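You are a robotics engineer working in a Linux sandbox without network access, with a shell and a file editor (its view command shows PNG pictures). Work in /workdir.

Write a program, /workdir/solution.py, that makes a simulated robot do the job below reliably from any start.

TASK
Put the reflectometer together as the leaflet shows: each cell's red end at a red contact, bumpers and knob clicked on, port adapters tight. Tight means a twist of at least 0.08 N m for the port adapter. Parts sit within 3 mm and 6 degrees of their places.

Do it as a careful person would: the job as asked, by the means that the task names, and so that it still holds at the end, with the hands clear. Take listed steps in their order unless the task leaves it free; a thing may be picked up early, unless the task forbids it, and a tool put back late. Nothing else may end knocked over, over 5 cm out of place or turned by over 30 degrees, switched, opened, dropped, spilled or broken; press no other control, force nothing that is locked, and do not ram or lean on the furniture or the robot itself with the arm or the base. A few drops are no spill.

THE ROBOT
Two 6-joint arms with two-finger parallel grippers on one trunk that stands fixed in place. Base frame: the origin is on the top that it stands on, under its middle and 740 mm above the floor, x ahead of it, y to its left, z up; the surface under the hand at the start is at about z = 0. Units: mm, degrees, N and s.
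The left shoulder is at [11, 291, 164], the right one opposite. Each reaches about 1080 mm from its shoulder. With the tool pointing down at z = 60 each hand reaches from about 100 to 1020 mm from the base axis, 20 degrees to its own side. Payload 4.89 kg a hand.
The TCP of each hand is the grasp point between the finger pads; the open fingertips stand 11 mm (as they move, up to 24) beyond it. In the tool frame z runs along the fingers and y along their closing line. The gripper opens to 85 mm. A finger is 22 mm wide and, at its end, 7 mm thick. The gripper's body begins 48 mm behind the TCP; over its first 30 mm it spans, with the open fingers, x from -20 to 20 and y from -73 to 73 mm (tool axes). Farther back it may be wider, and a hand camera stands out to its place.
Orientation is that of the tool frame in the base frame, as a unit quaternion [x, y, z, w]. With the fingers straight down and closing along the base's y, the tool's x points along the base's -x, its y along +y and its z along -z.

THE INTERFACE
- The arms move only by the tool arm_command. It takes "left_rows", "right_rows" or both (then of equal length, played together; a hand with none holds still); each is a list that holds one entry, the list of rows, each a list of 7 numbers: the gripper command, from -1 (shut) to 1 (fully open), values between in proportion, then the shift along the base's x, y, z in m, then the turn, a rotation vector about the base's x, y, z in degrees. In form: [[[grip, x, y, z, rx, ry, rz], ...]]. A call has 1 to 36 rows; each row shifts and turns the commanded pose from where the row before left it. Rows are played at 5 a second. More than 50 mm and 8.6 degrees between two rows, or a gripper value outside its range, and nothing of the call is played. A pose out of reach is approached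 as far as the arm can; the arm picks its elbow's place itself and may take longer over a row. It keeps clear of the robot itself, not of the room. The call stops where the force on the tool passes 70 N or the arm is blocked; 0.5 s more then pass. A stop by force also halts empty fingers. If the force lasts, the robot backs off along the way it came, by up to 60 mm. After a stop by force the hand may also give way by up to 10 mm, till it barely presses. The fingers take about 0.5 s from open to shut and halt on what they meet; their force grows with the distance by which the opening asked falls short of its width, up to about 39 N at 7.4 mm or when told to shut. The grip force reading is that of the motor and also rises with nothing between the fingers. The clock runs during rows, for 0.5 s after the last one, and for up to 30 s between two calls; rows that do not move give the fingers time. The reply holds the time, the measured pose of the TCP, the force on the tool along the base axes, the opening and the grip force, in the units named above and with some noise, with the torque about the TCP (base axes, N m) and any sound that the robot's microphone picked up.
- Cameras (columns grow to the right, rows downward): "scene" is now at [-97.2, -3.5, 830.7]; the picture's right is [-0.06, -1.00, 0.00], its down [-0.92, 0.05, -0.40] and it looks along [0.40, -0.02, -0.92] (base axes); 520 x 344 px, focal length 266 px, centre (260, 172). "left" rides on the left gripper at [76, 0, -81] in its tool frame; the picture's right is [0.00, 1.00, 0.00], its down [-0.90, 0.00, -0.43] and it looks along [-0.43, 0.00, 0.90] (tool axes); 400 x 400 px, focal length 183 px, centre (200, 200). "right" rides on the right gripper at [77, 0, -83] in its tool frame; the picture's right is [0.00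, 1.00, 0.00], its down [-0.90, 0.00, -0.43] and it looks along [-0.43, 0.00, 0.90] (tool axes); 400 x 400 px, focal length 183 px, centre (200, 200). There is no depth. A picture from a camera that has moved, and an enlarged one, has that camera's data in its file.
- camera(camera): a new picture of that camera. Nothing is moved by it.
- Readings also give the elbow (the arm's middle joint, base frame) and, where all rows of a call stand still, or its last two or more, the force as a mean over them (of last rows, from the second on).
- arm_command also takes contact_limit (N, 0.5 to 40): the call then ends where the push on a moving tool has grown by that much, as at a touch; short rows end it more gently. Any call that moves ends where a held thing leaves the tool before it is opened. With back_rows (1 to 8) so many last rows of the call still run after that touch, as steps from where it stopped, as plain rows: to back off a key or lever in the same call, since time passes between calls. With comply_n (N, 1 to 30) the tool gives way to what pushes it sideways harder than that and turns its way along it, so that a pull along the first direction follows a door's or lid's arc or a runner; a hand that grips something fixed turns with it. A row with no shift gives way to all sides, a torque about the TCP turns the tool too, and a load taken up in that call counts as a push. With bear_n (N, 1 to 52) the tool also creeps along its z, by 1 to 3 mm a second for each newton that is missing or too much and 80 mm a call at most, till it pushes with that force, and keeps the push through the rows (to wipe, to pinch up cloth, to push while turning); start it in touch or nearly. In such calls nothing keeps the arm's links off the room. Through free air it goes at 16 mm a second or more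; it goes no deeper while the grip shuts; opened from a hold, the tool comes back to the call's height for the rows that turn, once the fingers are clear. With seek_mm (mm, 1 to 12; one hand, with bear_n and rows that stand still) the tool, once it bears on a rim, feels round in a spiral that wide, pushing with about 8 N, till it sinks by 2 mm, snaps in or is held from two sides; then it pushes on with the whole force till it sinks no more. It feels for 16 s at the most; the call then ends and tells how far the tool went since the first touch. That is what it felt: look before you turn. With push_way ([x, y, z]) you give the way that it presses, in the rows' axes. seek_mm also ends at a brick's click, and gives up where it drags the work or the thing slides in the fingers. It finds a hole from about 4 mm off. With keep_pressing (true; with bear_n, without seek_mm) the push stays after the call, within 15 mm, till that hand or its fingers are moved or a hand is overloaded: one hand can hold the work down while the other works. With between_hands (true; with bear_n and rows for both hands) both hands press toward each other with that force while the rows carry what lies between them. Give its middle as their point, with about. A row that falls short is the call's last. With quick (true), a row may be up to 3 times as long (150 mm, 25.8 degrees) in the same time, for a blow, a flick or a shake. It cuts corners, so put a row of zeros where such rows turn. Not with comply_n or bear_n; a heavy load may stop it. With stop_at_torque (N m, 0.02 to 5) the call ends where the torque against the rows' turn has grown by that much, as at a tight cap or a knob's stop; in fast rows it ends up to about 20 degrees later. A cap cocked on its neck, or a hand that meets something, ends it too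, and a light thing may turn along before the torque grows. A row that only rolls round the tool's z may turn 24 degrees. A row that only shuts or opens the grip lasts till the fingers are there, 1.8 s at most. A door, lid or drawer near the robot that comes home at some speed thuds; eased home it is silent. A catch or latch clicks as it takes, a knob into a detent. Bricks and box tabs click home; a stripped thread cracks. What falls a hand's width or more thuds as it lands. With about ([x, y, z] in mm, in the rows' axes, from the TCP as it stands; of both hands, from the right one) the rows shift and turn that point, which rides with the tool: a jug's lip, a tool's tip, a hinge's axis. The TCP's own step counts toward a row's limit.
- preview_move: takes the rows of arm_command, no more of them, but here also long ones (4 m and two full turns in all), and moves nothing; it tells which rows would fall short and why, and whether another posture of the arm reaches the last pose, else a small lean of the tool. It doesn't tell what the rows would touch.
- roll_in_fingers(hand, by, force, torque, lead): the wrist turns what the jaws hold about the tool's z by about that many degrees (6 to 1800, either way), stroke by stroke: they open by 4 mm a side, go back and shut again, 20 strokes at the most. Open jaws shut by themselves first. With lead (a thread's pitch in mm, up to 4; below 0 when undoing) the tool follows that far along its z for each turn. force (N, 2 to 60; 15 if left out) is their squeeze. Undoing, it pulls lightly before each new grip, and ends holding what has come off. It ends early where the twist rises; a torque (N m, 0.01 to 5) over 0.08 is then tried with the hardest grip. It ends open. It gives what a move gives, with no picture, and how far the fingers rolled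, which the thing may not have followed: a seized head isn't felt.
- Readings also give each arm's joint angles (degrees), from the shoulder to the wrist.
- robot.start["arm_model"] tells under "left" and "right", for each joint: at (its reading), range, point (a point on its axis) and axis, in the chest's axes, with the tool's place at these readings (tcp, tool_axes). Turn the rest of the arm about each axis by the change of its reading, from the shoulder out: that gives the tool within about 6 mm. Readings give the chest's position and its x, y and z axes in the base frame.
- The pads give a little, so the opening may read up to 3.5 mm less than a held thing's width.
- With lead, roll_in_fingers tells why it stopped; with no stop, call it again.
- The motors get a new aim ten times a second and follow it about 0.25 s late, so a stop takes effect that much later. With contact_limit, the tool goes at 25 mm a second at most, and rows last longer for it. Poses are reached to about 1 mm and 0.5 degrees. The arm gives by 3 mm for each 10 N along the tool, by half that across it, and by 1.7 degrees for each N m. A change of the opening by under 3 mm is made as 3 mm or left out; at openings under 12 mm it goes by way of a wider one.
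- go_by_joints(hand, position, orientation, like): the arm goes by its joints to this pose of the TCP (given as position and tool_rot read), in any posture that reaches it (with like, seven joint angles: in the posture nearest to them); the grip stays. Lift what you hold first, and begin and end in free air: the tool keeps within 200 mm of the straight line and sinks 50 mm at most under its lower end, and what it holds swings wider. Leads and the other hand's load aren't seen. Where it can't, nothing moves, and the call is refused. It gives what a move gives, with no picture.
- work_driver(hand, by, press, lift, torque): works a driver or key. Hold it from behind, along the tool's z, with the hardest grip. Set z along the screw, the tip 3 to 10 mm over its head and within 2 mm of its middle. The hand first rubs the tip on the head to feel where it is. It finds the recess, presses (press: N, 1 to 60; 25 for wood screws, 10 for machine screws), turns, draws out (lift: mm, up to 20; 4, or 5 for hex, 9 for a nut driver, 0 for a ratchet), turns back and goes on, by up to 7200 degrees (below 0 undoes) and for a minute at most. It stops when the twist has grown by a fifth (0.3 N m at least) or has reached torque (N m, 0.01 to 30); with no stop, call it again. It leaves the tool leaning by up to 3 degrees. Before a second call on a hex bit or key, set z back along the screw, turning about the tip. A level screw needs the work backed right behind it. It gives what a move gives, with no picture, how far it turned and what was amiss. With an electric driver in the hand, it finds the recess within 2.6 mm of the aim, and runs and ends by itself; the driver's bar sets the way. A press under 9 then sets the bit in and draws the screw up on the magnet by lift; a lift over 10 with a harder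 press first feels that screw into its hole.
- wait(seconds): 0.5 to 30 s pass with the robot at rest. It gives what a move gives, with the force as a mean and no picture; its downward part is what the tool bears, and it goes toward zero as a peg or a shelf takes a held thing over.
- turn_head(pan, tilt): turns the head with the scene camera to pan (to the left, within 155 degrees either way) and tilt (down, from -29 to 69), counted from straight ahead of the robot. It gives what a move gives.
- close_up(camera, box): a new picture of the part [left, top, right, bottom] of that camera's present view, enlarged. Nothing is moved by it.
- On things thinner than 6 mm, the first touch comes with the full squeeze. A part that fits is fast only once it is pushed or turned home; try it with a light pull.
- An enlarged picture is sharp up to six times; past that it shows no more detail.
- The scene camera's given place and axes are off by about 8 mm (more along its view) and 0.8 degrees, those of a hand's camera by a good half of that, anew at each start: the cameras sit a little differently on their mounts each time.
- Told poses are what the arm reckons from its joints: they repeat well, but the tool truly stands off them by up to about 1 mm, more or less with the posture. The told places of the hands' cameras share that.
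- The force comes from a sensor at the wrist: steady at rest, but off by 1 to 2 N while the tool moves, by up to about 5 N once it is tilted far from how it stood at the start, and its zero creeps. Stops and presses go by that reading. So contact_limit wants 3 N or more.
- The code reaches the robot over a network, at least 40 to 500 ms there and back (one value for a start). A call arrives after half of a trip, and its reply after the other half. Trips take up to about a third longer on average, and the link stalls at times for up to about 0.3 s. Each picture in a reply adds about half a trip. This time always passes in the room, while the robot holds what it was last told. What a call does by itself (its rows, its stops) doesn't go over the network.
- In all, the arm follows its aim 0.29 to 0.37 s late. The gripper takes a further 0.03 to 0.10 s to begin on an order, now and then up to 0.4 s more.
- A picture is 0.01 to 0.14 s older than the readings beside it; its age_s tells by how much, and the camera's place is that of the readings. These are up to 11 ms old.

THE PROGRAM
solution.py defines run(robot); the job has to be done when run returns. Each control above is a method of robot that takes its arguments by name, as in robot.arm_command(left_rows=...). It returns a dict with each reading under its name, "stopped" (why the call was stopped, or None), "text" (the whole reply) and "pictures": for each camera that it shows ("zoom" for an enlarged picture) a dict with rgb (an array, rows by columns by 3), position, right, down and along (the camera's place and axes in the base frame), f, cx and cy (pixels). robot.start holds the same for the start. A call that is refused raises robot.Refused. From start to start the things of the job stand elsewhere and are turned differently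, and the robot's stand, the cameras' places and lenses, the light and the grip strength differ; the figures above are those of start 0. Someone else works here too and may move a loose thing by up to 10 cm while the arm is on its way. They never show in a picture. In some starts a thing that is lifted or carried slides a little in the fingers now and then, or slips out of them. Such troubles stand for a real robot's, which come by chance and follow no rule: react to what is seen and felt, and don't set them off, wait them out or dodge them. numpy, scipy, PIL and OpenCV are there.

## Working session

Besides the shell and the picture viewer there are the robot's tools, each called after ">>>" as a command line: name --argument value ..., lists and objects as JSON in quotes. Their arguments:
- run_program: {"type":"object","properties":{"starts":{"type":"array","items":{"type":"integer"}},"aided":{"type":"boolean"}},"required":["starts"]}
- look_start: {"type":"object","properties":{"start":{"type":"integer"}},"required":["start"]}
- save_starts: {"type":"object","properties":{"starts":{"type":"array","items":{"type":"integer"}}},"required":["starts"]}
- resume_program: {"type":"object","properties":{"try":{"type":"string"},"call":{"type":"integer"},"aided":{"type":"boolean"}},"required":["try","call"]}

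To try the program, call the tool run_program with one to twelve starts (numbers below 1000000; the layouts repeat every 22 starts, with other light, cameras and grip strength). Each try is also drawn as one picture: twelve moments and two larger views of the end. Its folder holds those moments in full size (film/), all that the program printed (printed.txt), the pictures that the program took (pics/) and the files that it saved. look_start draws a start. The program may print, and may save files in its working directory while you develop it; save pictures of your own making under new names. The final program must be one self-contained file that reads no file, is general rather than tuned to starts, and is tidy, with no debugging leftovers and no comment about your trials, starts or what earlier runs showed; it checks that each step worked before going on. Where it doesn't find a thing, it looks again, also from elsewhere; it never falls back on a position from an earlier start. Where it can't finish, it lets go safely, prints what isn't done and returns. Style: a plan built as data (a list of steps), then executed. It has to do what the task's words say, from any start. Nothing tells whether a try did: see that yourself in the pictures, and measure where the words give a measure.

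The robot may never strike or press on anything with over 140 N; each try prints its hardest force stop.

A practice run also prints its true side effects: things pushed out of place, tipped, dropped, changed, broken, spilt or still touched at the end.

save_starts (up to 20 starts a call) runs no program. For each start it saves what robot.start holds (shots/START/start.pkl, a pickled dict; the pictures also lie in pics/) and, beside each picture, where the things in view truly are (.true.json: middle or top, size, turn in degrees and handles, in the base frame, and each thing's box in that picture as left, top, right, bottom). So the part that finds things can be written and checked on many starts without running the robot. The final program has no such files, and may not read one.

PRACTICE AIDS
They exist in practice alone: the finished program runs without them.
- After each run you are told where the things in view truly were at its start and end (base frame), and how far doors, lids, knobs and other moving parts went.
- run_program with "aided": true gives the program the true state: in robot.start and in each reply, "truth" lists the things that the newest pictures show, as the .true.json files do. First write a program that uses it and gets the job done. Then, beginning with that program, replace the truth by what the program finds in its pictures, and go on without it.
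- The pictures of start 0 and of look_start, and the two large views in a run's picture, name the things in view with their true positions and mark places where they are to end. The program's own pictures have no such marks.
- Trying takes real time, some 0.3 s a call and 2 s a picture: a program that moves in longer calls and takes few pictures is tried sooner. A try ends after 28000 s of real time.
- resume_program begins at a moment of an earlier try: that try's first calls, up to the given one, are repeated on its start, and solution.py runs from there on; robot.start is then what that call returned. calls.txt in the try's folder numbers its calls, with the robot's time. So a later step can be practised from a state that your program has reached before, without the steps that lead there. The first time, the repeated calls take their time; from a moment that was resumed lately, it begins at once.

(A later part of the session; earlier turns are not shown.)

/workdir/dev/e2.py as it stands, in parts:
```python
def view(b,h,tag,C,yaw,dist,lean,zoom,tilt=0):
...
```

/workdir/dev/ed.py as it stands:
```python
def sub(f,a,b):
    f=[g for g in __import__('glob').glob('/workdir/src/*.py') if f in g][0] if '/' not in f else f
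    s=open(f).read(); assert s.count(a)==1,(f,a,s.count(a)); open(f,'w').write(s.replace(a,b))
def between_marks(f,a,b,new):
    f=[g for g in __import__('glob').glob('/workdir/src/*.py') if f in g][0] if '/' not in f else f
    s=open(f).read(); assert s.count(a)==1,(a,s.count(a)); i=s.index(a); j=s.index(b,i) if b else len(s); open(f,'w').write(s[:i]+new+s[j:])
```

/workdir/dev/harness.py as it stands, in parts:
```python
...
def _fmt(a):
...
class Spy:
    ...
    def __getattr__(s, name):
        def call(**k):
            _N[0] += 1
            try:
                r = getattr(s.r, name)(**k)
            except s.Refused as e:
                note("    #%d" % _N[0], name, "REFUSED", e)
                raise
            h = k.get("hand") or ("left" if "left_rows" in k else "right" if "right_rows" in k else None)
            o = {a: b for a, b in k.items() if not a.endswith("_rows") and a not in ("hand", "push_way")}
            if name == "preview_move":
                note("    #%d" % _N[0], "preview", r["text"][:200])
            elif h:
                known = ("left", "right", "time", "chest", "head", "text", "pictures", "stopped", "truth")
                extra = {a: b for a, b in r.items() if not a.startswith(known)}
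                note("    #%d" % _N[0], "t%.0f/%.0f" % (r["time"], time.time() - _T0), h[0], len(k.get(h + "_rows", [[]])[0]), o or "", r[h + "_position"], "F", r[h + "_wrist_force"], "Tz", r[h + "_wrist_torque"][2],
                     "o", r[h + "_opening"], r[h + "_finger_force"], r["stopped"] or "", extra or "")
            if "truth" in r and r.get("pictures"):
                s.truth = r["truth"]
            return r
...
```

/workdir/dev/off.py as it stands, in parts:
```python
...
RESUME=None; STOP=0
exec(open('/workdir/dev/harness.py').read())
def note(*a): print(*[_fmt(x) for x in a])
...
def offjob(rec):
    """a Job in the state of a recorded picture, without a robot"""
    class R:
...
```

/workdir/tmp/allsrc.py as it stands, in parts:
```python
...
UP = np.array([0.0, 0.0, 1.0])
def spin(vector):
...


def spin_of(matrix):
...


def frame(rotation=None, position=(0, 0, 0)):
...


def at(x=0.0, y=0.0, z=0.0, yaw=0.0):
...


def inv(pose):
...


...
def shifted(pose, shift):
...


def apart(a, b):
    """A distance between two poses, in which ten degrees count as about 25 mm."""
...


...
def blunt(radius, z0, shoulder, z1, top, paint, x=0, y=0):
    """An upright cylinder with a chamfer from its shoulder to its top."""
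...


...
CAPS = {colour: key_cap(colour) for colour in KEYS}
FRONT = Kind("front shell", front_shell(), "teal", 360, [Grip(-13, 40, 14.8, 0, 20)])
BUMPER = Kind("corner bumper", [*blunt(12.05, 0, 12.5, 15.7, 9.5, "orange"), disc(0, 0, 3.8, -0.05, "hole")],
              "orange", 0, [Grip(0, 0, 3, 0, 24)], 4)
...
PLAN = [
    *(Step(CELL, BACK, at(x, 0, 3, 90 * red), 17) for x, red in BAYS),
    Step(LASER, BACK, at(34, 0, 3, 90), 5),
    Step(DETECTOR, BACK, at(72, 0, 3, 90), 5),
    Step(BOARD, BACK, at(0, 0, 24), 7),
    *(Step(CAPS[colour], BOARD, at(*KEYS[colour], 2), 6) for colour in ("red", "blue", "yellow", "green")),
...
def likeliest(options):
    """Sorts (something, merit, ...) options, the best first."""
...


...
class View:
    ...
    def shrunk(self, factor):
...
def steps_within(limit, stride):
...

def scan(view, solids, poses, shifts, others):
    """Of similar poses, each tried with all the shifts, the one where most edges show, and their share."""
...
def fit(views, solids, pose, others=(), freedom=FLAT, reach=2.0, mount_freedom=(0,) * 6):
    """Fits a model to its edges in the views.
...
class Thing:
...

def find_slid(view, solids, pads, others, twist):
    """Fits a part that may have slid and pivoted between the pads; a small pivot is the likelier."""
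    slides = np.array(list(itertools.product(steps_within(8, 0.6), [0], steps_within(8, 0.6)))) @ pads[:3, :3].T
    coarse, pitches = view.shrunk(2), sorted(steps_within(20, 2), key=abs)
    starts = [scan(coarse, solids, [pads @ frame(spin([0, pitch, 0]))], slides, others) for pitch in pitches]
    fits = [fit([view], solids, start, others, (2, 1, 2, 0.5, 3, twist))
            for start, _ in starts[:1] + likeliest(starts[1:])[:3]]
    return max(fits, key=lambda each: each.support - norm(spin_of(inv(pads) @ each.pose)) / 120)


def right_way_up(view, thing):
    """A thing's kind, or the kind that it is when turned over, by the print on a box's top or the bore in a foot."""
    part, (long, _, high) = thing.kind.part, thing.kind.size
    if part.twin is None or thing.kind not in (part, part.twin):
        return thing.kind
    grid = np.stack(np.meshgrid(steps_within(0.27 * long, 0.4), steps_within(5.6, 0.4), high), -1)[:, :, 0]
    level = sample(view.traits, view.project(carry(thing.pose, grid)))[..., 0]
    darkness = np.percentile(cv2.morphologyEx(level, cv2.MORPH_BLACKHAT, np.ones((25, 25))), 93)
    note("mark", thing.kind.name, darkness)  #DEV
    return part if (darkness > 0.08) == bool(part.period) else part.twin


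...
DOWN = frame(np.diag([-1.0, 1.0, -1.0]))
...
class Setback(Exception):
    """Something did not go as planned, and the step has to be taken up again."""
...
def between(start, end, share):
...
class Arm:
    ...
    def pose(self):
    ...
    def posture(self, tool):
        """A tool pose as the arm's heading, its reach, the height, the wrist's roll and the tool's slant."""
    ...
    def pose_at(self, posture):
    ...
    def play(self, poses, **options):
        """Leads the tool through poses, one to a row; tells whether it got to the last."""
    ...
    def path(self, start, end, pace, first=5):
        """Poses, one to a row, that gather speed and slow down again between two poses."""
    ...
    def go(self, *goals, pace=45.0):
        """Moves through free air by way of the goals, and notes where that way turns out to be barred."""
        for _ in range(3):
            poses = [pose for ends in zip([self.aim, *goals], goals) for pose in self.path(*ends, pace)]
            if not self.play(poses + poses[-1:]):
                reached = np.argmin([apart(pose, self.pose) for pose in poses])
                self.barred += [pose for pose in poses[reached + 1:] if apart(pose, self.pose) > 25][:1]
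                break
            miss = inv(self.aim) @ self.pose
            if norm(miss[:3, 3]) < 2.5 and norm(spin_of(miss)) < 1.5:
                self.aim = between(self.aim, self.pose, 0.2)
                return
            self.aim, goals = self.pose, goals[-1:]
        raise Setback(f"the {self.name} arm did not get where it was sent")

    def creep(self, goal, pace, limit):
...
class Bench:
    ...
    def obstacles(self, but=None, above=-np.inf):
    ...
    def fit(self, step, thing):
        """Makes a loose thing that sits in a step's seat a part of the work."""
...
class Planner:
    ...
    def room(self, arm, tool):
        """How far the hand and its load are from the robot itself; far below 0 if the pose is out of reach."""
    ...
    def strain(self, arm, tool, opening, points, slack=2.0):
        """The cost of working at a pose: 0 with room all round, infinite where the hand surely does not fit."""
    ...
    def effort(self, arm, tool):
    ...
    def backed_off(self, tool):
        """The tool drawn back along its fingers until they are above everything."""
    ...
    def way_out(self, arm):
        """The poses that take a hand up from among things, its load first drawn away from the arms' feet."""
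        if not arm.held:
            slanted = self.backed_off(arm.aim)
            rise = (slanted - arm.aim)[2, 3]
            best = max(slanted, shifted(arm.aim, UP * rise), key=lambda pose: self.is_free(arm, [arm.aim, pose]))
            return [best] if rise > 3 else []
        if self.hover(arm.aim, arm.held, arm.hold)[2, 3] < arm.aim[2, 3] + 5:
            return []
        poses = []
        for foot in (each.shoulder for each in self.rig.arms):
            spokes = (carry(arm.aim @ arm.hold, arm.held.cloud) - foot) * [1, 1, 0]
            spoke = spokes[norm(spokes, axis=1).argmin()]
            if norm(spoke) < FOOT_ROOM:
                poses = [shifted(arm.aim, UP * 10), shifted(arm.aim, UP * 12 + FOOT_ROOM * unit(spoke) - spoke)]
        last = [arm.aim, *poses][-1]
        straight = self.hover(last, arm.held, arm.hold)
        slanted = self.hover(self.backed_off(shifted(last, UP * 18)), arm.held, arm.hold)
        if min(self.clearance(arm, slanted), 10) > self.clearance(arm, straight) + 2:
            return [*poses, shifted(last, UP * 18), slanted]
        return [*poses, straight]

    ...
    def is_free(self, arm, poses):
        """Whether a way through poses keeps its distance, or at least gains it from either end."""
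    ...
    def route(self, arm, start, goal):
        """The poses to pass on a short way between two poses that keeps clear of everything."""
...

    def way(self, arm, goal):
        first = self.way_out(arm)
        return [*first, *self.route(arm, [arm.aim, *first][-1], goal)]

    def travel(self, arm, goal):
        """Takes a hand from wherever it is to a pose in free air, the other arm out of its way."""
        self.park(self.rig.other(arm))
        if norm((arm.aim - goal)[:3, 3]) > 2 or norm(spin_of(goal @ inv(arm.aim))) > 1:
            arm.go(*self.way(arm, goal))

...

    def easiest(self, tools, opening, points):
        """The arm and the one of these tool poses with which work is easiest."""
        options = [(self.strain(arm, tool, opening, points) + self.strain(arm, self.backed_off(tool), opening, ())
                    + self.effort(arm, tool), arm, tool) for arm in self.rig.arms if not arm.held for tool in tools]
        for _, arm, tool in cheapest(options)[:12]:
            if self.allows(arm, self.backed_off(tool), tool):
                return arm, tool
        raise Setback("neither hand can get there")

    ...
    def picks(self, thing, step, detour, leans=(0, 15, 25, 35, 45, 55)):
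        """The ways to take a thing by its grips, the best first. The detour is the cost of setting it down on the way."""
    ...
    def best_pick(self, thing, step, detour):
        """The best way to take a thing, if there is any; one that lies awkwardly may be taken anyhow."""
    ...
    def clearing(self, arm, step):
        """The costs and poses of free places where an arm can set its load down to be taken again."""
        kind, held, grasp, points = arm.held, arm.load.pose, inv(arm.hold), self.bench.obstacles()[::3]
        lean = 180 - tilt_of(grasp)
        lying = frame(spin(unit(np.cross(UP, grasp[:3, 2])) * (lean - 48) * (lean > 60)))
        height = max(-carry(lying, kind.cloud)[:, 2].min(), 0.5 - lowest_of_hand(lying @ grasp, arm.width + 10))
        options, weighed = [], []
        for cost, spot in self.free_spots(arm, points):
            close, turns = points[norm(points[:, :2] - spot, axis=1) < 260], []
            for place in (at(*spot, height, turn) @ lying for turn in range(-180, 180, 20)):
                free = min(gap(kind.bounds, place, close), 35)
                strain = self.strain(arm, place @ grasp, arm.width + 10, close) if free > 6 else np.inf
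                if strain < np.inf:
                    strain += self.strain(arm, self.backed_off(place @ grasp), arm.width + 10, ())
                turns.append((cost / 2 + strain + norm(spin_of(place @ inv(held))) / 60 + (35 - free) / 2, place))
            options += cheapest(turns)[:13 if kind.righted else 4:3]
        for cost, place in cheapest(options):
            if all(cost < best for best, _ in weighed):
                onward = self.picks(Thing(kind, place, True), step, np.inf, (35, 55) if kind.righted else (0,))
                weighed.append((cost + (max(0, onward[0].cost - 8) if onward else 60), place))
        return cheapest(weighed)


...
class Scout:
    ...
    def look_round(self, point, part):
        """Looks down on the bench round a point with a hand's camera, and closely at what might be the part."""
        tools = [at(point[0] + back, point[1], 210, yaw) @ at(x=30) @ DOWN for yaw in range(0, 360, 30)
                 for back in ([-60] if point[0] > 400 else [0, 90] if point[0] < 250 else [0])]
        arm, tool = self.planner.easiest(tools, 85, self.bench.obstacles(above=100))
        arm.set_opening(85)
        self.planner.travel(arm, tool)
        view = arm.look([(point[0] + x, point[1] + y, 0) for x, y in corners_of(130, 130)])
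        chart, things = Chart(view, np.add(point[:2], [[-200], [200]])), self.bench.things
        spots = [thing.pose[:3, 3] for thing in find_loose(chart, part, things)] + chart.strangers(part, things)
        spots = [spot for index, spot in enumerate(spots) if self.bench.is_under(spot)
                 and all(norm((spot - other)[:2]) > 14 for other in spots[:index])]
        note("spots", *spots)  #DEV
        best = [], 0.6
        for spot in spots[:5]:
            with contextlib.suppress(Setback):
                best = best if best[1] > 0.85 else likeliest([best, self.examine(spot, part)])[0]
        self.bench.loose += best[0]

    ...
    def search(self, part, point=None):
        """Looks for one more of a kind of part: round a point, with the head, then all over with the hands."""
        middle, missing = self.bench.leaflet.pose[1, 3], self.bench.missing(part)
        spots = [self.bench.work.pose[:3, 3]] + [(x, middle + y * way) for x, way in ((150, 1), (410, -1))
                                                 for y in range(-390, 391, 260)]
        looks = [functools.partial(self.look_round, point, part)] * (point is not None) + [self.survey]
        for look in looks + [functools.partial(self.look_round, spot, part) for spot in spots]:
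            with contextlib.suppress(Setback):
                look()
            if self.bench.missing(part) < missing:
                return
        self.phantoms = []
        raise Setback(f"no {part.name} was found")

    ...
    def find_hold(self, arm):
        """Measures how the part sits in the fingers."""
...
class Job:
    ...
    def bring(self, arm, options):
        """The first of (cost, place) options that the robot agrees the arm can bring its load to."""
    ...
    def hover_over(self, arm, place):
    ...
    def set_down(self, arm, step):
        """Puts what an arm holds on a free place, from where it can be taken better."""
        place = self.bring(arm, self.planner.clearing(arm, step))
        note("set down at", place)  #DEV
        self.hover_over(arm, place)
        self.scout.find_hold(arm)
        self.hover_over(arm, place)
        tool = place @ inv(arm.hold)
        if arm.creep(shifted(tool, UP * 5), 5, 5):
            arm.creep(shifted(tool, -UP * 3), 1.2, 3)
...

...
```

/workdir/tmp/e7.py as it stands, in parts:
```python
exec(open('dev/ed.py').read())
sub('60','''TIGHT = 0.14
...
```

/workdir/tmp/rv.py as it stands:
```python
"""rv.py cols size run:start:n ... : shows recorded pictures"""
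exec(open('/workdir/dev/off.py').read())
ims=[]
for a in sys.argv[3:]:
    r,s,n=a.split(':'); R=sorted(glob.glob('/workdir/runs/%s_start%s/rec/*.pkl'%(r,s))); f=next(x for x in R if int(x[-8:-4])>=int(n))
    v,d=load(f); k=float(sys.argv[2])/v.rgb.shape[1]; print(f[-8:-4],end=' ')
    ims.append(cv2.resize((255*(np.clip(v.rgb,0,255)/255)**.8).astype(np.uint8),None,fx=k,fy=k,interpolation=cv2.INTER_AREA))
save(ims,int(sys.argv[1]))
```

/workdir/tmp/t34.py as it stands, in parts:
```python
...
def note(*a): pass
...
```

```bash
cd /workdir && python3 - <<'E'
exec(open('dev/ed.py').read())
sub('20','*blunt(12.05, 0, 12.5, 15.7, 9.5, "orange")','*blunt(11.88, 0, 12.7, 15.5, 9.45, "orange")')
between_marks('40','def find_slid(','def right_way_up','''def find_slid(view, solids, pads, others, twist):
    """Fits a part that may have slid and pivoted between the pads; a small change is the likelier."""
    sides, steps = (-1.2, 0, 1.2), steps_within(8, 0.6)
    slides = np.array(list(itertools.product(steps, sides, steps))) @ pads[:3, :3].T
    coarse, pitches = view.shrunk(2), sorted(steps_within(20, 2), key=abs)
    slid = [scan(coarse, solids, [pads @ frame(spin([0, pitch, 0]))], slides, others) for pitch in pitches]
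    starts = [pads @ at(y=side) for side in sides] + [start for start, _ in slid[:1] + likeliest(slid[1:])[:3]]
    return max((fit([view], solids, start, others, (2, 1, 2, 0.5, 3, twist)) for start in starts),
               key=lambda each: each.support - norm((pads - each.pose) * [0.3, 0.3, 0.3, 0.01]))


''')
E
python3 tmp/t37.py | grep -E "0256|0203|0578|0442|0259|0161|0431"; ./dl 032_start12 | tail -1 | cut -c1-1500; echo; grep -n "set down at" -A32 runs/032_start12/log.txt | tail -45 | cut -c1-260
```

```text
025:28 0259 l red key c 0.24 [-0.4 -0.1 -0.1] 0 | 0.85 [-2.  -0.6 -1.1] 1 | 0.85 [-2.  -0.6 -1.1] 1 proud 0.79
025:30 0203 l red key c 0.18 [-0.4 -0.2 -0.1] 0 | 0.74 [-1.7  0.9 -0.9] -0 | 0.74 [-2.1  0.9 -0.3] -0 proud 9.51 sought 2.71
025:46 0442 l corner bu 0.65 [1.7 0.8 0.4] 0 | 0.89 [-1.   0.1  3.9] -0 | 0.89 [-1.   0.1  3.9] -0 proud 6.94 sought -2.66
025:51 0161 l keypad bo 0.47 [-0.8 -0.7 -0.2] 1 | 0.60 [-1.4 -0.7 -0.1] -2 | 0.60 [-1.5 -0.8  0.1] -2 proud 0.04
032:13 0256 r blue key  0.31 [-0.1  0.2 -0. ] 0 | 0.80 [-1.2  1.7 -0.1] -0 | 0.80 [-1.2  1.7 -0. ] -0 proud 1.98 set down
032:2 0578 l corner bu 0.15 [0.2 0.2 0. ] 0 | 0.83 [-2.4 -0.5 -4. ] -0 | 0.83 [-2.4 -0.5 -4. ] -0 proud 5.33 sought -1.37
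032:4 0431 l front she 0.49 [0.1 0.2 0.2] -2 | 0.76 [-0.4 -0.   3.2] 0 | 0.76 [-0.4 -0.   3.2] 0 proud 15.91 proud -0.28
DROPPED red key cap <50.9 5.6 0.0 y-29.7 t0.0> | spots 1 | examined 1 <292.2 14.7 24.9 y176.4 t3.2> 0.99 m1.00 @0349 | sighted <292.8 14.7 24.9 y176.3 t0.0> 0.71 @0354 | pick  left grip(0.909593,-8.88178e-16,y0,w20.8192) lie 1 False 30.81 | again <292.4 14.7 25.0 y176.7 t2.8> 0.69 @0357 | set down at <170.0 100.0 0.0 y-180.0 t0.0> | in hand 0.73 45 @0363 | sighted <170.3 100.0 -0.8 y179.7 t0.1> 0.72 @0370 | pick  left grip(0,0,y0,w16.5) lie 1 False 3.93 | again <170.1 99.7 -1.3 y179.6 t1.3> 0.89 @0373 | set down at <170.0 100.0 0.0 y140.0 t0.0> | in hand 0.55 86 @0379 | sighted <170.4 99.8 -0.0 y140.8 t0.3> 0.72 @0389 | pick  right grip(0,0,y0,w16.5) lie 1 False 0.02 | again <170.2 100.1 -0.1 y140.4 t1.7> 0.72 @0392 | set down at <170.0 100.0 0.0 y100.0 t0.0> | in hand 0.29 45 @0398 | SETBACK the right arm did not get where it was sent | SETBACK the right arm did not get where it was sent | SETBACK the right arm did not get where it was sent | SETBACK the right arm did not get where it was sent | SETBACK the right arm did not get where it was sent | SETBACK the right arm did not get where it was sent | SETBACK the red key cap does not lie as it seemed to | NOT FOUND | SETBACK no red key cap was found | SETBACK gave up

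729-    #388 t905/1416 r 29  [168.0, 101.1, 92.2] F [0.5, -0.6, 3.0] Tz 0.03 o 25.50 0.00  
730-sighted red key cap <170.47 99.87 -0.01 y140.81 t0.31> 0.72 off [1.09 0.62 -0.00]
731-      shown fit/0389
732-pick red key cap <170.47 99.87 -0.01 y140.81 t0.31> right grip(0,0,y0,w16.5) lie 1 False 0.02 [81.11 625.39 26.42 50.25 -0.36 -0.61] room 57.41
733-    #390 preview every row is in reach
734-    #391 t908/1421 r 7  [108.3, 150.4, 91.7] F [1.1, -1.3, 2.6] Tz 0.06 o 25.50 0.10  
735-again red key cap <170.28 100.12 -0.18 y140.43 t1.71> 0.72 off [-0.19 0.25 -0.17]
736-      shown fit/0392
737-    #393 t912/1425 r 13 {'contact_limit': 5} [143.3, 123.4, 47.5] F [0.4, -0.4, 2.6] Tz 0.03 o 25.50 0.10  
738-    #394 t915/1428 r 10 {'contact_limit': 4} [158.2, 110.4, 27.8] F [0.4, -0.8, 2.6] Tz 0.06 o 25.50 0.00  
739-    #395 t916/1429 r 1  [158.1, 110.5, 28.0] F [0.4, -0.6, 2.9] Tz 0.03 o 14.10 40.00  
740-    #396 preview every row is in reach
741:set down at <170.00 100.00 0.00 y100.00 t0.00>
742-    #397 t926/1449 r 28  [173.8, 81.4, 91.5] F [0.6, 1.5, 0.9] Tz 0.08 o 14.10 40.00  
743-in hand red key cap 0.29 45 [0.69 -0.02 0.11] [0.00 0.00 0.00]
744-      shown fit/0398
745-slid? 0.86 28 [-0.47 -0.10 -3.14] [-0.00 11.53 0.00]
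746-      shown fit/0398b
747-    #399 t929/1456 r 7  [173.6, 81.2, 85.6] F [1.0, 1.8, 1.3] Tz 0.16 o 14.10 40.10  
748-    #400 t932/1460 r 12 {'contact_limit': 5} [173.7, 81.6, 26.2] F [0.6, 2.3, 1.7] Tz 0.14 o 14.10 40.20  
749-    #401 t933/1461 r 7 {'contact_limit': 3} [173.2, 81.8, 26.1] F [1.0, 2.4, 1.3] Tz 0.18 o 14.10 39.70 stopped in row 2 (right hand): the force on the tool changed by as much as was asked; the commanded pose now lies on the row's line, as far along as the
750-    #402 t935/1463 r 1  [173.3, 81.7, 26.0] F [1.1, 2.4, 1.3] Tz 0.19 o 24.30 0.00  
751-    #403 t937/1465 r 9  [190.7, 2.4, 77.6] F [0.8, 2.6, 1.2] Tz 0.15 o 24.30 0.00  
752-    #404 t938/1466 r 4  [190.6, 2.5, 77.5] F [1.0, 2.8, 1.1] Tz 0.17 o 24.30 0.10  
753-    #405 t939/1467 r 4  [190.6, 2.4, 77.5] F [0.7, 2.5, 0.9] Tz 0.12 o 24.30 0.10  
754-SETBACK the right arm did not get where it was sent
755-pick red key cap <170.06 100.39 5.26 y100.06 t0.15> right grip(0,0,y0,w14) lie 0 True 1.36 [63.53 514.42 35.25 66.53 0.00 -0.00] room 73.10
756-    #406 preview right hand would fall short: row 1 (row 1: the arm would meet the robot's body; short by 23.0 mm and 0.0 degrees; another posture of the arm reaches the last pose)
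757-not allowed right <169.98 100.38 35.25 y130.06 t179.85>
758-pick red key cap <170.06 100.39 5.26 y100.06 t0.15> right grip(0,0,y0,w14) lie 0 True 1.52 [63.53 514.42 35.25 36.53 0.00 -0.00] room 73.10
759-    #407 preview right hand would fall short: row 1 (row 1: the arm would meet the robot's body; short by 23.0 mm and 0.0 degrees; another posture of the arm reaches the last pose)
760-not allowed right <169.98 100.38 35.25 y100.06 t179.85>
761-pick red key cap <170.06 100.39 5.26 y100.06 t0.15> right grip(0,0,y0,w14) lie 0 True 1.54 [63.53 514.42 35.25 96.53 0.00 -0.00] room 73.10
762-    #408 preview right hand would fall short: row 1 (row 1: the arm would meet the robot's body; short by 23.0 mm and 0.0 degrees; another posture of the arm reaches the last pose)
763-not allowed right <169.98 100.38 35.25 y160.06 t179.85>
764-pick red key cap <170.06 100.39 5.26 y100.06 t0.15> right grip(0,0,y0,w14) lie 0 True 1.70 [63.53 514.42 35.25 6.53 0.00 -0.00] room 73.10
765-    #409 preview right hand would fall short: row 1 (row 1: the arm would meet the robot's body; short by 23.0 mm and 0.0 degrees; another posture of the arm reaches the last pose)
766-not allowed right <169.98 100.38 35.25 y70.06 t179.85>
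767-pick red key cap <170.06 100.39 5.26 y100.06 t0.15> right grip(0,0,y0,w14) lie 0 True 1.72 [63.53 514.42 35.25 126.53 0.00 -0.00] room 73.10
768-    #410 preview right hand would fall short: row 1 (row 1: the arm would meet the robot's body; short by 23.0 mm and 0.0 degrees; another posture of the arm reaches the last pose)
769-not allowed right <169.98 100.38 35.25 y-169.94 t179.85>
770-pick red key cap <170.06 100.39 5.26 y100.06 t0.15> right grip(0,0,y0,w14) lie 0 True 1.88 [63.53 514.42 35.25 -23.47 0.00 -0.00] room 73.10
771-    #411 preview right hand would fall short: row 1 (row 1: the arm would meet the robot's body; short by 23.0 mm and 0.0 degrees; another posture of the arm reaches the last pose)
772-not allowed right <169.98 100.38 35.25 y40.06 t179.85>
773-pick red key cap <170.06 100.39 5.26 y100.06 t0.15> right grip(0,0,y0,w14) lie 0 True 1.90 [63.53 514.42 35.25 156.53 0.00 -0.00] room 73.10
```

```bash
cd /workdir && python3 - <<'E'
exec(open('dev/ed.py').read())
sub('55','''            best = max(slanted, shifted(arm.aim, UP * rise), key=lambda pose: self.is_free(arm, [arm.aim, pose]))
''','''            best = max(slanted, shifted(arm.aim, UP * rise),
                       key=lambda pose: (min(self.room(arm, pose), 8), self.is_free(arm, [arm.aim, pose])))
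''')
sub('55','(lean - 48) * (lean > 60)','(lean - 50) * (lean > 56)')
between_marks('50','        for _ in range(3):\n            poses = [pose for ends','        raise Setback(f"the {self.name} arm did not get','''        for _ in range(3):
            poses = [pose for ends in zip([self.aim, *goals], goals) for pose in self.path(*ends, pace)]
            if not self.play(poses + poses[-1:]):
                reached = np.argmin([apart(pose, self.pose) for pose in poses])
                goals = [pose for pose in poses[reached + 1:] if apart(pose, self.pose) > 25]
                break
            miss = inv(self.aim) @ self.pose
            if norm(miss[:3, 3]) < 2.5 and norm(spin_of(miss)) < 1.5:
                self.aim = between(self.aim, self.pose, 0.2)
                return
            self.aim, goals = self.pose, goals[-1:]
        self.barred += goals[:1]
''')
sub('60','''        place = self.bring(arm, self.planner.clearing(arm, step))
        note("set down at", place)  #DEV
        self.hover_over(arm, place)
        self.scout.find_hold(arm)
''','''        for _ in range(3):
            hold, place = arm.hold, self.bring(arm, self.planner.clearing(arm, step))
            note("set down at", place)  #DEV
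            self.hover_over(arm, place)
            self.scout.find_hold(arm)
            if apart(hold, arm.hold) < 15:
                break
''')
E
./dl 032_start8 | tail -2 | cut -c1-2500; echo;  ./dl 032_start4 | tail -1 | cut -c1-2500
```

```text
=== step 7 red key cap call 351 cpu 304.50 | sighted <32.0 -195.2 0.0 y135.0 t0.0> 0.69 @0356 | pick  left grip(0,0,y0,w14) lie 0 True 5.16 | again <32.0 -195.2 0.1 y135.0 t0.0> 0.94 @0359 | in hand 0.81 69 @0366 | proud -0.19 [0.12 0.35] | inspect <-0.2 -0.0 -0.0 y-0.0 t0.1> 0.85 likeness 0.99 @0375 
=== step 8 blue key cap call 375 cpu 316.05 | sighted <76.8 -289.4 0.0 y135.0 t0.0> 0.93 @0378 | pick  left grip(0,0,y0,w14) lie 0 True 14.65 | again <76.8 -289.7 -0.4 y135.0 t0.0> 0.93 @0381 | SETBACK the fingers met something on their way down to the blue key cap | sighted <75.7 -280.2 0.0 y135.0 t0.0> 0.00 @0392 | SETBACK the blue key cap does not lie as it seemed to | spots 0 | spots 0 | spots 0 | spots 0 | spots 0 | spots 0 | spots 0 | spots 0 | spots 0 | NOT FOUND | SETBACK no blue key cap was found | SETBACK gave up | SETBACK gave up | SETBACK gave up | SETBACK gave up | SETBACK gave up | SETBACK gave up | SETBACK gave up | SETBACK gave up | SETBACK gave up

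=== step 18 port adapter call 858 cpu 697.78 | SETBACK gave up | SETBACK gave up | SETBACK gave up | SETBACK gave up | SETBACK gave up | SETBACK gave up | SETBACK gave up | SETBACK gave up | SETBACK gave up | SETBACK gave up | SETBACK gave up | SETBACK gave up
```

```bash
cd /workdir && W=250 ./st 032_start8 8 50; ls runs/032_start8/rec | tail -22 | tr '\n' ' '; ls runs/032_start8; grep -n "blue" runs/032_start8/*.txt | grep -v "log.txt\|printed" | cut -c1-600 | head
```

```text
=== step 8 blue key cap call 375 cpu 316.05
pick blue key cap <80.27 -289.72 0.00 y135.00 t0.00> left grip(0,0,y0,w14) lie 0 True 15.47 [-77.50 697.14 29.99 -27.50 0.00 0.00] room 26.33
#377 t1029 l23  [79.7 -290.1 89.9] F [1.0 0.7 0.3] o 22.80 0.10  
sighted blue key cap <76.85 -289.46 0.00 y135.00 t0.00> 0.93 off [-3.41 0.26 0.00] @0378
pick blue key cap <76.85 -289.46 0.00 y135.00 t0.00> left grip(0,0,y0,w14) lie 0 True 14.65 [-77.77 696.79 29.99 -27.23 0.00 0.00] room 25.70
#380 t1032 l2  [76.7 -290.0 89.9] F [0.8 1.0 0.0] o 22.80 0.10  
again blue key cap <76.82 -289.76 -0.49 y135.00 t0.00> 0.93 off [-0.04 -0.30 -0.49] @0381
#382 t1034 l7 lim5 [76.7 -289.3 70.2] F [0.8 0.9 1.0] o 22.80 0.00  
SETBACK the fingers met something on their way down to the blue key cap
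pick blue key cap <76.89 -289.55 0.00 y135.00 t0.00> left grip(0,0,y0,w14) lie 0 True 23.07 [-77.77 696.88 29.99 2.77 0.00 0.00] room 17.16
#383 preview left hand would fall short: row 4 (row 4: the arm would meet the other arm; short by 49.0 mm and 0.0 degrees; no clear posture reaches the last pose from here; it does with the tool turned by [-4.0 1
not allowed left <76.89 -289.55 29.99 y-75.00 t180.00>
pick blue key cap <76.89 -289.55 0.00 y135.00 t0.00> left grip(0,0,y0,w14) lie 0 True 31.07 [-77.77 696.88 29.99 -57.23 0.00 0.00] room 9.21
#384 preview left hand would fall short: row 4 (row 4: the arm would meet the robot's body; short by 23.0 mm and 0.0 degrees; no clear posture reaches the last pose from here; it does with the tool turned by [-11.
not allowed left <76.89 -289.55 29.99 y-135.00 t180.00>
pick blue key cap <76.89 -289.55 0.00 y135.00 t0.00> left grip(0,0,y0,w14) lie 0 True 32.04 [-77.77 696.88 29.99 32.77 0.00 0.00] room 9.21
#385 preview left hand would fall short: row 4 (row 4: the arm would meet the robot's body; short by 29.0 mm and 0.0 degrees; no clear posture reaches the last pose from here; it does with the tool turned by [-21.
not allowed left <76.89 -289.55 29.99 y-45.00 t180.00>
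pick blue key cap <76.89 -289.55 0.00 y135.00 t0.00> left grip(0,0,y0,w14) lie 0 True 32.39 [-77.77 696.88 29.99 -147.23 0.00 0.00] room 9.21
#386 preview left hand would fall short: row 5 (row 5: the arm would meet the robot's body; short by 29.0 mm and 0.0 degrees; no clear posture reaches the last pose from here; it does with the tool turned by [-21.
not allowed left <76.89 -289.55 29.99 y135.00 t180.00>
pick blue key cap <76.89 -289.55 0.00 y135.00 t0.00> left grip(0,0,y0,w14) lie 0 True 32.40 [-77.77 696.88 29.99 107.77 0.00 0.00] room 9.33
#387 preview left hand would fall short: row 5 (row 5: the arm would meet the robot's body; short by 26.0 mm and 0.0 degrees; no clear posture reaches the last pose from here; it does with the tool turned by [-26.
not allowed left <76.89 -289.55 29.99 y30.00 t180.00>
pick blue key cap <76.89 -289.55 0.00 y135.00 t0.00> left grip(0,0,y0,w14) lie 0 True 36.31 [-77.77 696.88 29.99 -102.23 0.00 0.00] room 5.74
#388 preview left hand would fall short: row 3 4 5 (row 3: the arm would meet the other arm; short by 0.0 mm and 29.0 degrees; no clear posture reaches the last pose from here; it does with the tool turned by [-
not allowed left <76.89 -289.55 29.99 y180.00 t180.00>
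pick blue key cap <76.89 -289.55 0.00 y135.00 t0.00> left grip(0,0,y0,w14) lie 0 True 36.49 [-77.77 696.88 29.99 77.77 0.00 0.00] room 5.74
#389 preview left hand would fall short: row 6 7 (row 6: the arm would meet the other arm; short by 38.0 mm and 0.0 degrees; no clear posture reaches the last pose from here; it does with the tool turned by [-30.
not allowed left <76.89 -289.55 29.99 y-0.00 t180.00>
pick blue key cap <76.89 -289.55 0.00 y135.00 t0.00> left grip(0,0,y0,w14) lie 0 True 39.69 [-77.77 696.88 29.99 -27.23 0.00 0.00] room 25.62
#391 t1042 l5  [76.7 -289.5 90.4] F [0.5 0.8 0.4] o 22.80 0.00  
sighted blue key cap <75.72 -280.21 0.00 y135.00 t0.00> 0.00 off [-1.17 9.33 0.00] @0392
SETBACK the blue key cap does not lie as it seemed to
#394 t1048 l13  [283.9 -91.6 209.9] F [-0.2 0.0 -0.1] o 84.90 0.10  
spots
#396 t1057 l36  [128.7 896.4 274.2] F [0.6 0.7 0.2] o 84.90 0.10  
#397 t1061 l17  [-297.9 693.0 301.0] F [1.0 1.1 0.2] o 84.90 0.10  
#399 t1068 r25  [254.7 -522.7 211.1] F [0.2 0.5 -0.7] o 85.10 0.00  
spots
#402 t1076 r30  [269.6 -236.6 211.5] F [0.5 0.6 -0.6] o 85.10 0.10  
spots
#405 t1081 r14  [265.6 38.0 210.9] F [0.2 0.3 -1.0] o 85.10 0.20  
spots
#407 t1090 r36  [-12.2 -875.6 282.7] F [0.2 0.4 -1.0] o 85.10 0.20  
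#408 t1093 r12  [-298.0 -692.8 301.4] F [0.5 0.5 -0.4] o 85.10 0.00  
#410 t1102 l36  [270.3 282.8 211.0] F [1.2 1.1 0.5] o 84.90 0.10  
spots
#413 t1105 l8  [380.2 282.7 211.0] F [0.7 0.8 0.2] o 84.90 0.00  
spots
0340.pkl 0341.pkl 0351.pkl 0356.pkl 0359.pkl 0365.pkl 0366.pkl 0374.pkl 0375.pkl 0378.pkl 0381.pkl 0392.pkl 0395.pkl 0400.pkl 0403.pkl 0406.pkl 0411.pkl 0414.pkl 0417.pkl 0423.pkl 0426.pkl 0434.pkl calls.txt
film
film.png
fit
log.txt
pics
printed.txt
rec
solution.py
state_02.pkl
state_03.pkl
state_04.pkl
state_05.pkl
state_06.pkl
state_07.pkl
state_08.pkl
```

```bash
cd /workdir && sed -n '/^382\b/p;/^381\b/p' runs/032_start8/calls.txt | cut -c1-600; grep -n "#382" runs/032_start8/log.txt; python3 tmp/rv.py 3 450 032:8:378 032:8:381 032:8:392 032:8:395 032:8:403 032:8:400; cat tmp/stress.py
```

```text
381 1031.9 s close_up
382 1034.0 s arm_command
759:    #382 t1034/1754 l 7 {'contact_limit': 5} [76.7, -289.3, 70.2] F [0.8, 0.9, 1.0] Tz -0.03 o 22.80 0.00  
0378 0381 0392 0395 0403 0400 
_insert = Job.insert
def stress_insert(self, arm, step):
    if not hasattr(self, "rng"):
        self.rng = np.random.default_rng(SEED + int(abs(self.bench.work.pose[0, 3]))); self.dropped = []
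    n = len(self.bench.fitted)
    if n not in self.dropped:
        self.dropped.append(n)
        if self.rng.random() < CHANCE.get(step.kind.name, CHANCE[None]):
            P, kind = self.planner, arm.held
            seat = self.bring(arm, P.deliveries(arm, arm.load, arm.hold, arm.width, self.bench.seats_of(step)))
            for _ in range(20):
                spot = carry(self.bench.work.pose, self.rng.uniform(-1, 1, 3) * [105, 65, 0])
                if kind.large: spot = carry(self.bench.work.pose, self.rng.uniform(-1, 1, 3) * [130, 110, 0] * self.rng.choice([0.1, 1, 1]))
                way = at(yaw=self.rng.uniform(0, 360))[:3, 0] * self.rng.uniform(3, 25)
                tool = P.hover(frame(seat, spot) @ inv(arm.hold), kind, arm.hold)
                poses = [shifted(tool, way * k) for k in range(-3, 3)]
                if min(P.clearance(arm, p) for p in poses) > 13 and P.allows(arm, poses[0], poses[-1]):
                    P.travel(arm, poses[0])
                    rows = arm.rows(poses[1:], arm.aim)
                    arm.set_opening(arm.width + 8)
                    for r in rows[2:]: r[0] = arm.grip
                    self.rig.call("arm_command", **{arm.name + "_rows": [rows]})
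                    arm.aim, arm.held = poses[-1], None
                    note("DROPPED", kind.name, inv(self.bench.work.pose) @ frame(seat, spot))
                    raise Lost("dropped on purpose", arm.pose[:3, 3])
    return _insert(self, arm, step)
Job.insert = stress_insert
ATTEMPTS = 9
_search = Scout.search
def stress_search(self, part, point=None):
    if getattr(self, "fails", 0) > 0: raise Setback("gave up")
    try: _search(self, part, point)
    except Setback:
        self.fails = 1; note("NOT FOUND"); raise
Scout.search = stress_search
```

View /workdir/tmp/m.png

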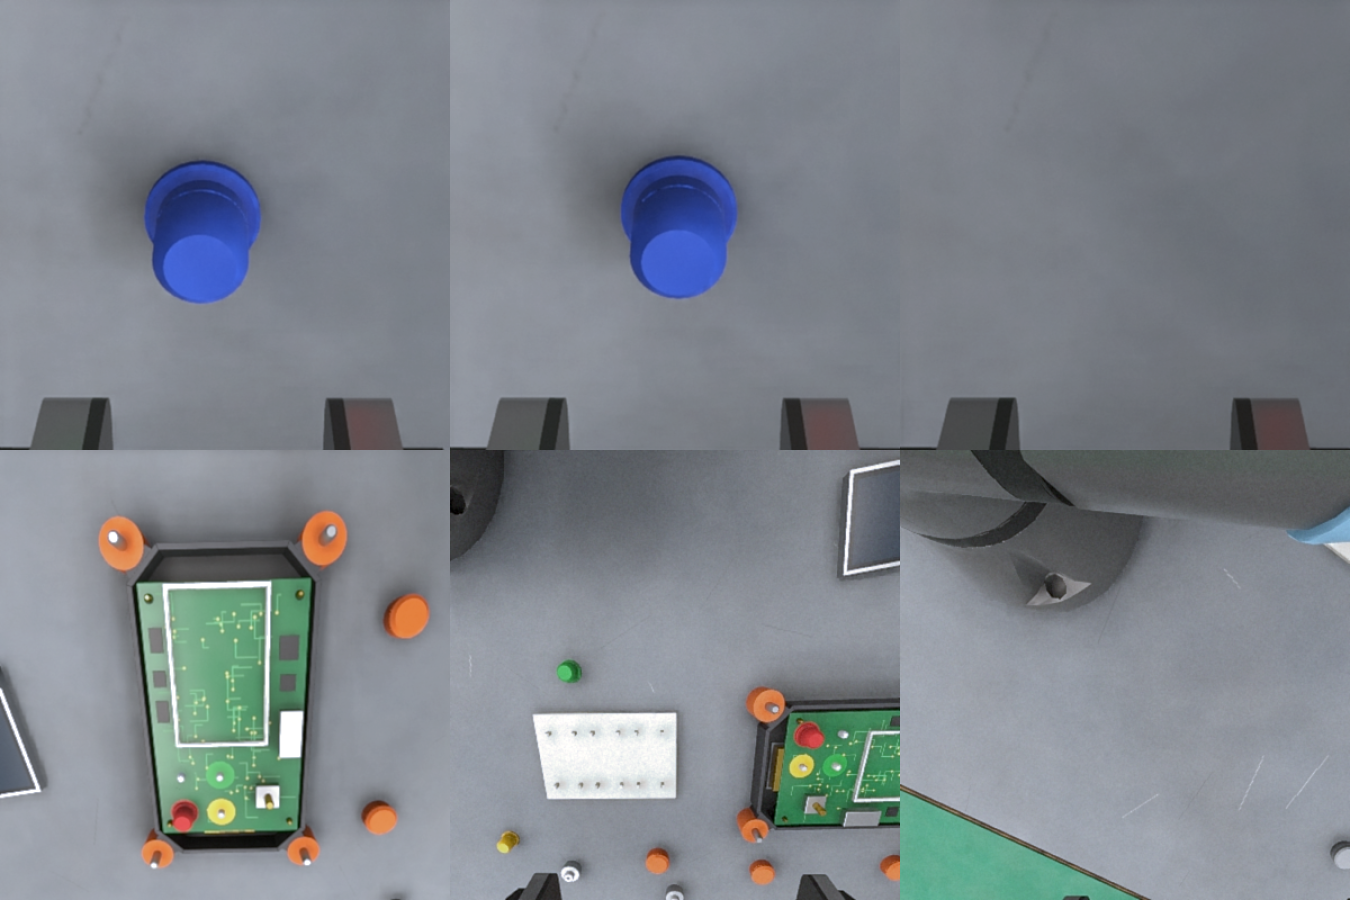

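View /workdir/runs/032_start8/film.png

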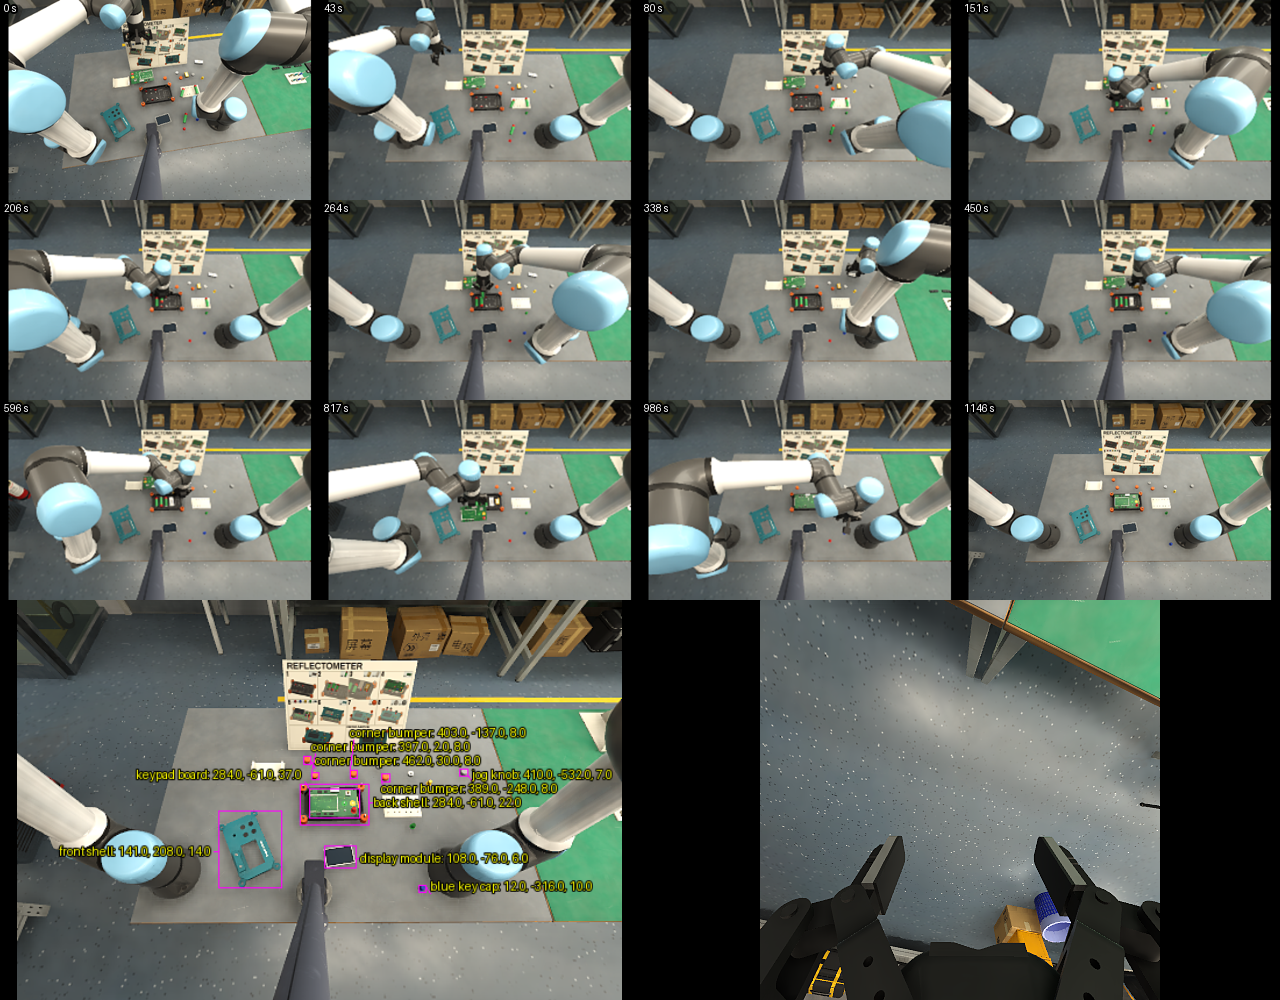

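```bash
cd /workdir && cat > tmp/t42.py <<'E'
exec(open('dev/off.py').read())
import time
job,d=offjob('runs/032_start8/rec/0392.pkl'); P=job.planner; R,L=job.rig.arms
print(R.shoulder,L.shoulder)
try: print([_fmt(p) for p in P.way(L,L.rest)])
except Setback as e: print(e)
b=job.bench; b.loose=[t for t in b.loose if t.kind is not CAPS['blue']]
L.aim=L.rest
t=Thing(CAPS['blue'],at(12,-316,0),True); b.loose.append(t)
for p in P.picks(t,PLAN[7],14)[:5]: print(p.cost,p.arm.name,p.direct,p.arm.posture(t.pose@p.grasp),P.room(p.arm,t.pose@p.grasp))
b.loose=[t]
import multiprocessing as mp
def f(xy):
    t.pose=at(*xy,0); p=P.best_pick(t,PLAN[7],14)
    return ' -- ' if p is None else '%s%-3d'%(p.arm.name[0],p.cost)
X=range(160,-81,-30); Y=range(0,-601,-30)
with mp.Pool(2) as Q: r=Q.map(f,[(x,y) for x in X for y in Y])
print('     '+''.join('%-4d'%-y for y in Y))
for i,x in enumerate(X): print('%4d '%x+''.join(r[i*len(Y):(i+1)*len(Y)]))
E
time python3 tmp/t42.py
```

```text
[  59.8 -420.   164. ] [ 59.8 420.  164. ]
the left arm has no free way
38.702111425692465 left True [-83.25 725.28  29.99  23.25   0.     0.  ] 9.226385963522986
39.74874501159729 left True [-83.25 725.28  29.99   8.25   0.     0.  ] 8.091924495331327
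49.47533742656286 right False [ 94.86 220.55  28.96  34.64  -0.44  -0.37] 14.992367327232444
50.33496849735842 right False [102.23 211.01  28.96  42.06  -0.39  -0.42] 13.657141818707586
52.26044718437648 left False [-83.25 725.28  26.99  23.25   0.     0.  ] 9.031479407586602
     0   30  60  90  120 150 180 210 240 270 300 330 360 390 420 450 480 510 540 570 600 
 160 l4  r4  r4  r4  r4  r4  r4  l8  l11 l14 l17 l23 l40 r46 r47 r45 r41 r37 r34 r31 r30 
 130 l5  l5  r4  r4  r4  r4  l5  l8  l11 l14 l17 l41 r52  --  --  -- r51 r40 r37 r33 r30 
 100 l5  r5  r5  r4  r4  r4  l5  l8  l11 l14 l24 r50  --  --  --  --  -- r47 r39 r33 r30 
  70 l22 r19 r6  r5  r5  r4  l5  l8  l11 l14 l30 r56  --  --  --  --  -- r51 r40 r34 r30 
  40  --  -- r26 r5  r5  r5  l18 l8  l11 l14 l29 r56  --  --  --  --  -- r50 r39 r34 r32 
  10  --  -- l56 r15 r5  r5  l29 l8  l11 l14 l22 r49  --  --  --  --  -- r44 r36 r33 r29 
 -20  --  -- l57 r19 r5  r5  r5  l8  l11 l14 l18 l34 r51 r57 r60 r54 r45 r39 r36 r32 r29 
 -50  -- r57 r48 r18 r5  r5  r5  l10 l13 l16 l19 l23 l37 r45 r47 r43 r39 r35 r32 r29 r29 
 -80 r48 r46 r41 r9  r5  r5  r5  l29 l31 r34 r34 r38 r39 r41 r40 r36 r33 r32 r29 r29 r29 
real	0m30.649s
user	0m53.958s
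sys	0m4.188s
```

```bash
cd /workdir && python3 - <<'E'
exec(open('dev/ed.py').read())
sub('55','''    def way(self, arm, goal):
        first = self.way_out(arm)
        return [*first, *self.route(arm, [arm.aim, *first][-1], goal)]
''','''    def way(self, arm, goal):
        """The way from among things to a pose in free air; out of a tight corner it leads over the bench's middle."""
        first = self.way_out(arm)
        start = [arm.aim, *first][-1]
        with contextlib.suppress(Setback):
            return [*first, *self.route(arm, start, goal)]
        middle = arm.pose_at([45 * arm.side, 450, max(start[2, 3], 150), *arm.posture(start)[3:]])
        return [*first, *self.route(arm, start, middle), *self.route(arm, middle, goal)]
''')
sub('55','''    def easiest(self, tools, opening, points):
        """The arm and the one of these tool poses with which work is easiest."""
        options = [(self.strain(arm, tool, opening, points) + self.strain(arm, self.backed_off(tool), opening, ())
                    + self.effort(arm, tool), arm, tool) for arm in self.rig.arms if not arm.held for tool in tools]
''','''    def easiest(self, tools, opening, points, toll=lambda tool: 0):
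        """The arm and the one of these tool poses with which work is easiest."""
        options = [(self.strain(arm, tool, opening, points) + self.strain(arm, self.backed_off(tool), opening, ())
                    + self.effort(arm, tool) + toll(tool), arm, tool)
                   for arm in self.rig.arms if not arm.held for tool in tools]
''')
sub('58','''        tools = [at(point[0] + back, point[1], 210, yaw) @ at(x=30) @ DOWN for yaw in range(0, 360, 30)
                 for back in ([-60] if point[0] > 400 else [0, 90] if point[0] < 250 else [0])]
        arm, tool = self.planner.easiest(tools, 85, self.bench.obstacles(above=100))
''','''        tools = [at(*point[:2], 210, yaw) @ at(x) @ DOWN for yaw in range(0, 360, 30) for x in (30, -60, -150)]
        arm, tool = self.planner.easiest(tools, 85, self.bench.obstacles(above=100),
                                         lambda each: norm(each[:2, 3] - point[:2]) / 6)
''')
sub('58','''        spots = [self.bench.work.pose[:3, 3]] + [(x, middle + y * way) for x, way in ((150, 1), (410, -1))
                                                 for y in range(-390, 391, 260)]
        looks = [functools.partial(self.look_round, point, part)] * (point is not None) + [self.survey]
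        for look in looks + [functools.partial(self.look_round, spot, part) for spot in spots]:
''','''        spots = [(x, middle + y * way) for x, way in ((110, 1), (390, -1)) for y in range(-390, 391, 260)]
        here, at_work, *elsewhere = (functools.partial(self.look_round, spot, part)
                                     for spot in (point, self.bench.work.pose[:3, 3], *spots))
        for look in [here, self.survey, at_work, self.survey, *elsewhere][point is None:]:
''')
sub('/workdir/dev/harness.py','''r["stopped"] or "", extra or "")''','''r["stopped"] or "", extra or "", *[l for l in r["text"].splitlines() if "short" in l])''')
E
cat > tmp/t43.py <<'E'
exec(open('dev/off.py').read())
import time
job,d=offjob('runs/032_start8/rec/0392.pkl'); P=job.planner; R,L=job.rig.arms
t=time.time()
try: print([_fmt(p) for p in P.way(L,L.rest)])
except Setback as e: print(e)
print(time.time()-t)
L.aim=L.rest; R.aim=R.rest
import multiprocessing as mp
def f(point):
    point=np.array(point)
    tools = [at(*point[:2], 210, yaw) @ at(x) @ DOWN for yaw in range(0, 360, 30) for x in (30, -60, -150)]
    try: arm, tool = P.easiest(tools, 85, job.bench.obstacles(above=100),lambda each: norm(each[:2, 3] - point[:2]) / 6)
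    except Setback: return ' --  '
    return '%s%-4d'%(arm.name[0],round(norm(tool[:2,3]-point)))
X=range(560,-41,-60); Y=range(600,-601,-60)
with mp.Pool(2) as Q: r=Q.map(f,[(x,y) for x in X for y in Y])
print('     '+''.join('%-5d'%y for y in Y))
for i,x in enumerate(X): print('%4d '%x+''.join(r[i*len(Y):(i+1)*len(Y)]))
E
time python3 tmp/t43.py | grep -v "not allowed"; cat tmp/after.py
```

```text
['<283.37 7.11 150.00 y-72.19 t179.97>', '<-298.44 692.99 300.00 y160.00 t180.00>']
1.0238642692565918
     600  540  480  420  360  300  240  180  120  60   0    -60  -120 -180 -240 -300 -360 -420 -480 -540 -600 
 560 l30  l30  l30  l30  l30  l30  l30  l30  l30  l30  r30  r30  r30  r30  r30  r30  r30  r30  r30  r30  r30  
 500 l30  l30  l30  l30  l30  l30  l30  l30  l30  l30  r30  r30  r30  r30  r30  r30  r30  r30  r30  r30  r30  
 440 l30  l30  l30  l30  l30  l30  l30  l30  l30  l30  r30  r30  r30  r30  r30  r30  r30  r30  r30  r30  r30  
 380 l30  l30  l30  l30  l30  l30  l30  l30  l30  l30  r30  r30  r30  r30  r30  r30  r30  r30  r30  r30  r30  
 320 l30  l30  l30  l30  l30  l30  l30  l30  l30  l30  r30  r30  r30  r30  r30  r30  r30  r30  r30  r30  r30  
 260 l30  l30  l60  l30  l30  l30  l30  l30  l30  l30  r30  r30  r30  r30  r30  r30  r30  r30  r60  r30  r30  
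 200 l30  l30  l150 l60  l30  l30  l30  l30  l30  l30  l30  r30  r30  r30  r30  r30  r30  r60  r150 r30  r30  
 140 l30  l60  l150 l150 r60  l60  l30  l30  l30  l30  r30  r30  r30  r30  r30  r60  l60  r150 r150 r60  r30  
  80 l30  l60  l150 r150 r60  l60  l30  l30  l30  l30  r30  r30  r30  r30  r30  r60  l60  l150 r150 r60  r30  
  20 l30  l60  l150 l150 r30  l60  l30  l30  l30  l60  r60  r60  r30  r30  r30  r60  l30  r150 r150 r60  r30  
 -40 l30  l30  l150 l150 l60  l30  l30  l30  l30  l60  r150 r60  r30  r30  r30  r30  r60  r150 r150 r30  r30  

_choose = Job.choose
def choose(self, step, last):
    if not hasattr(self, "begun"):
        self.begun = True
        d = pickle.load(open(RESUME, "rb")); last = carry(d["tool"], [30, 0, 200])
    return _choose(self, step, last)
Job.choose = choose
real	0m34.431s
user	1m6.396s
sys	0m0.084s
```

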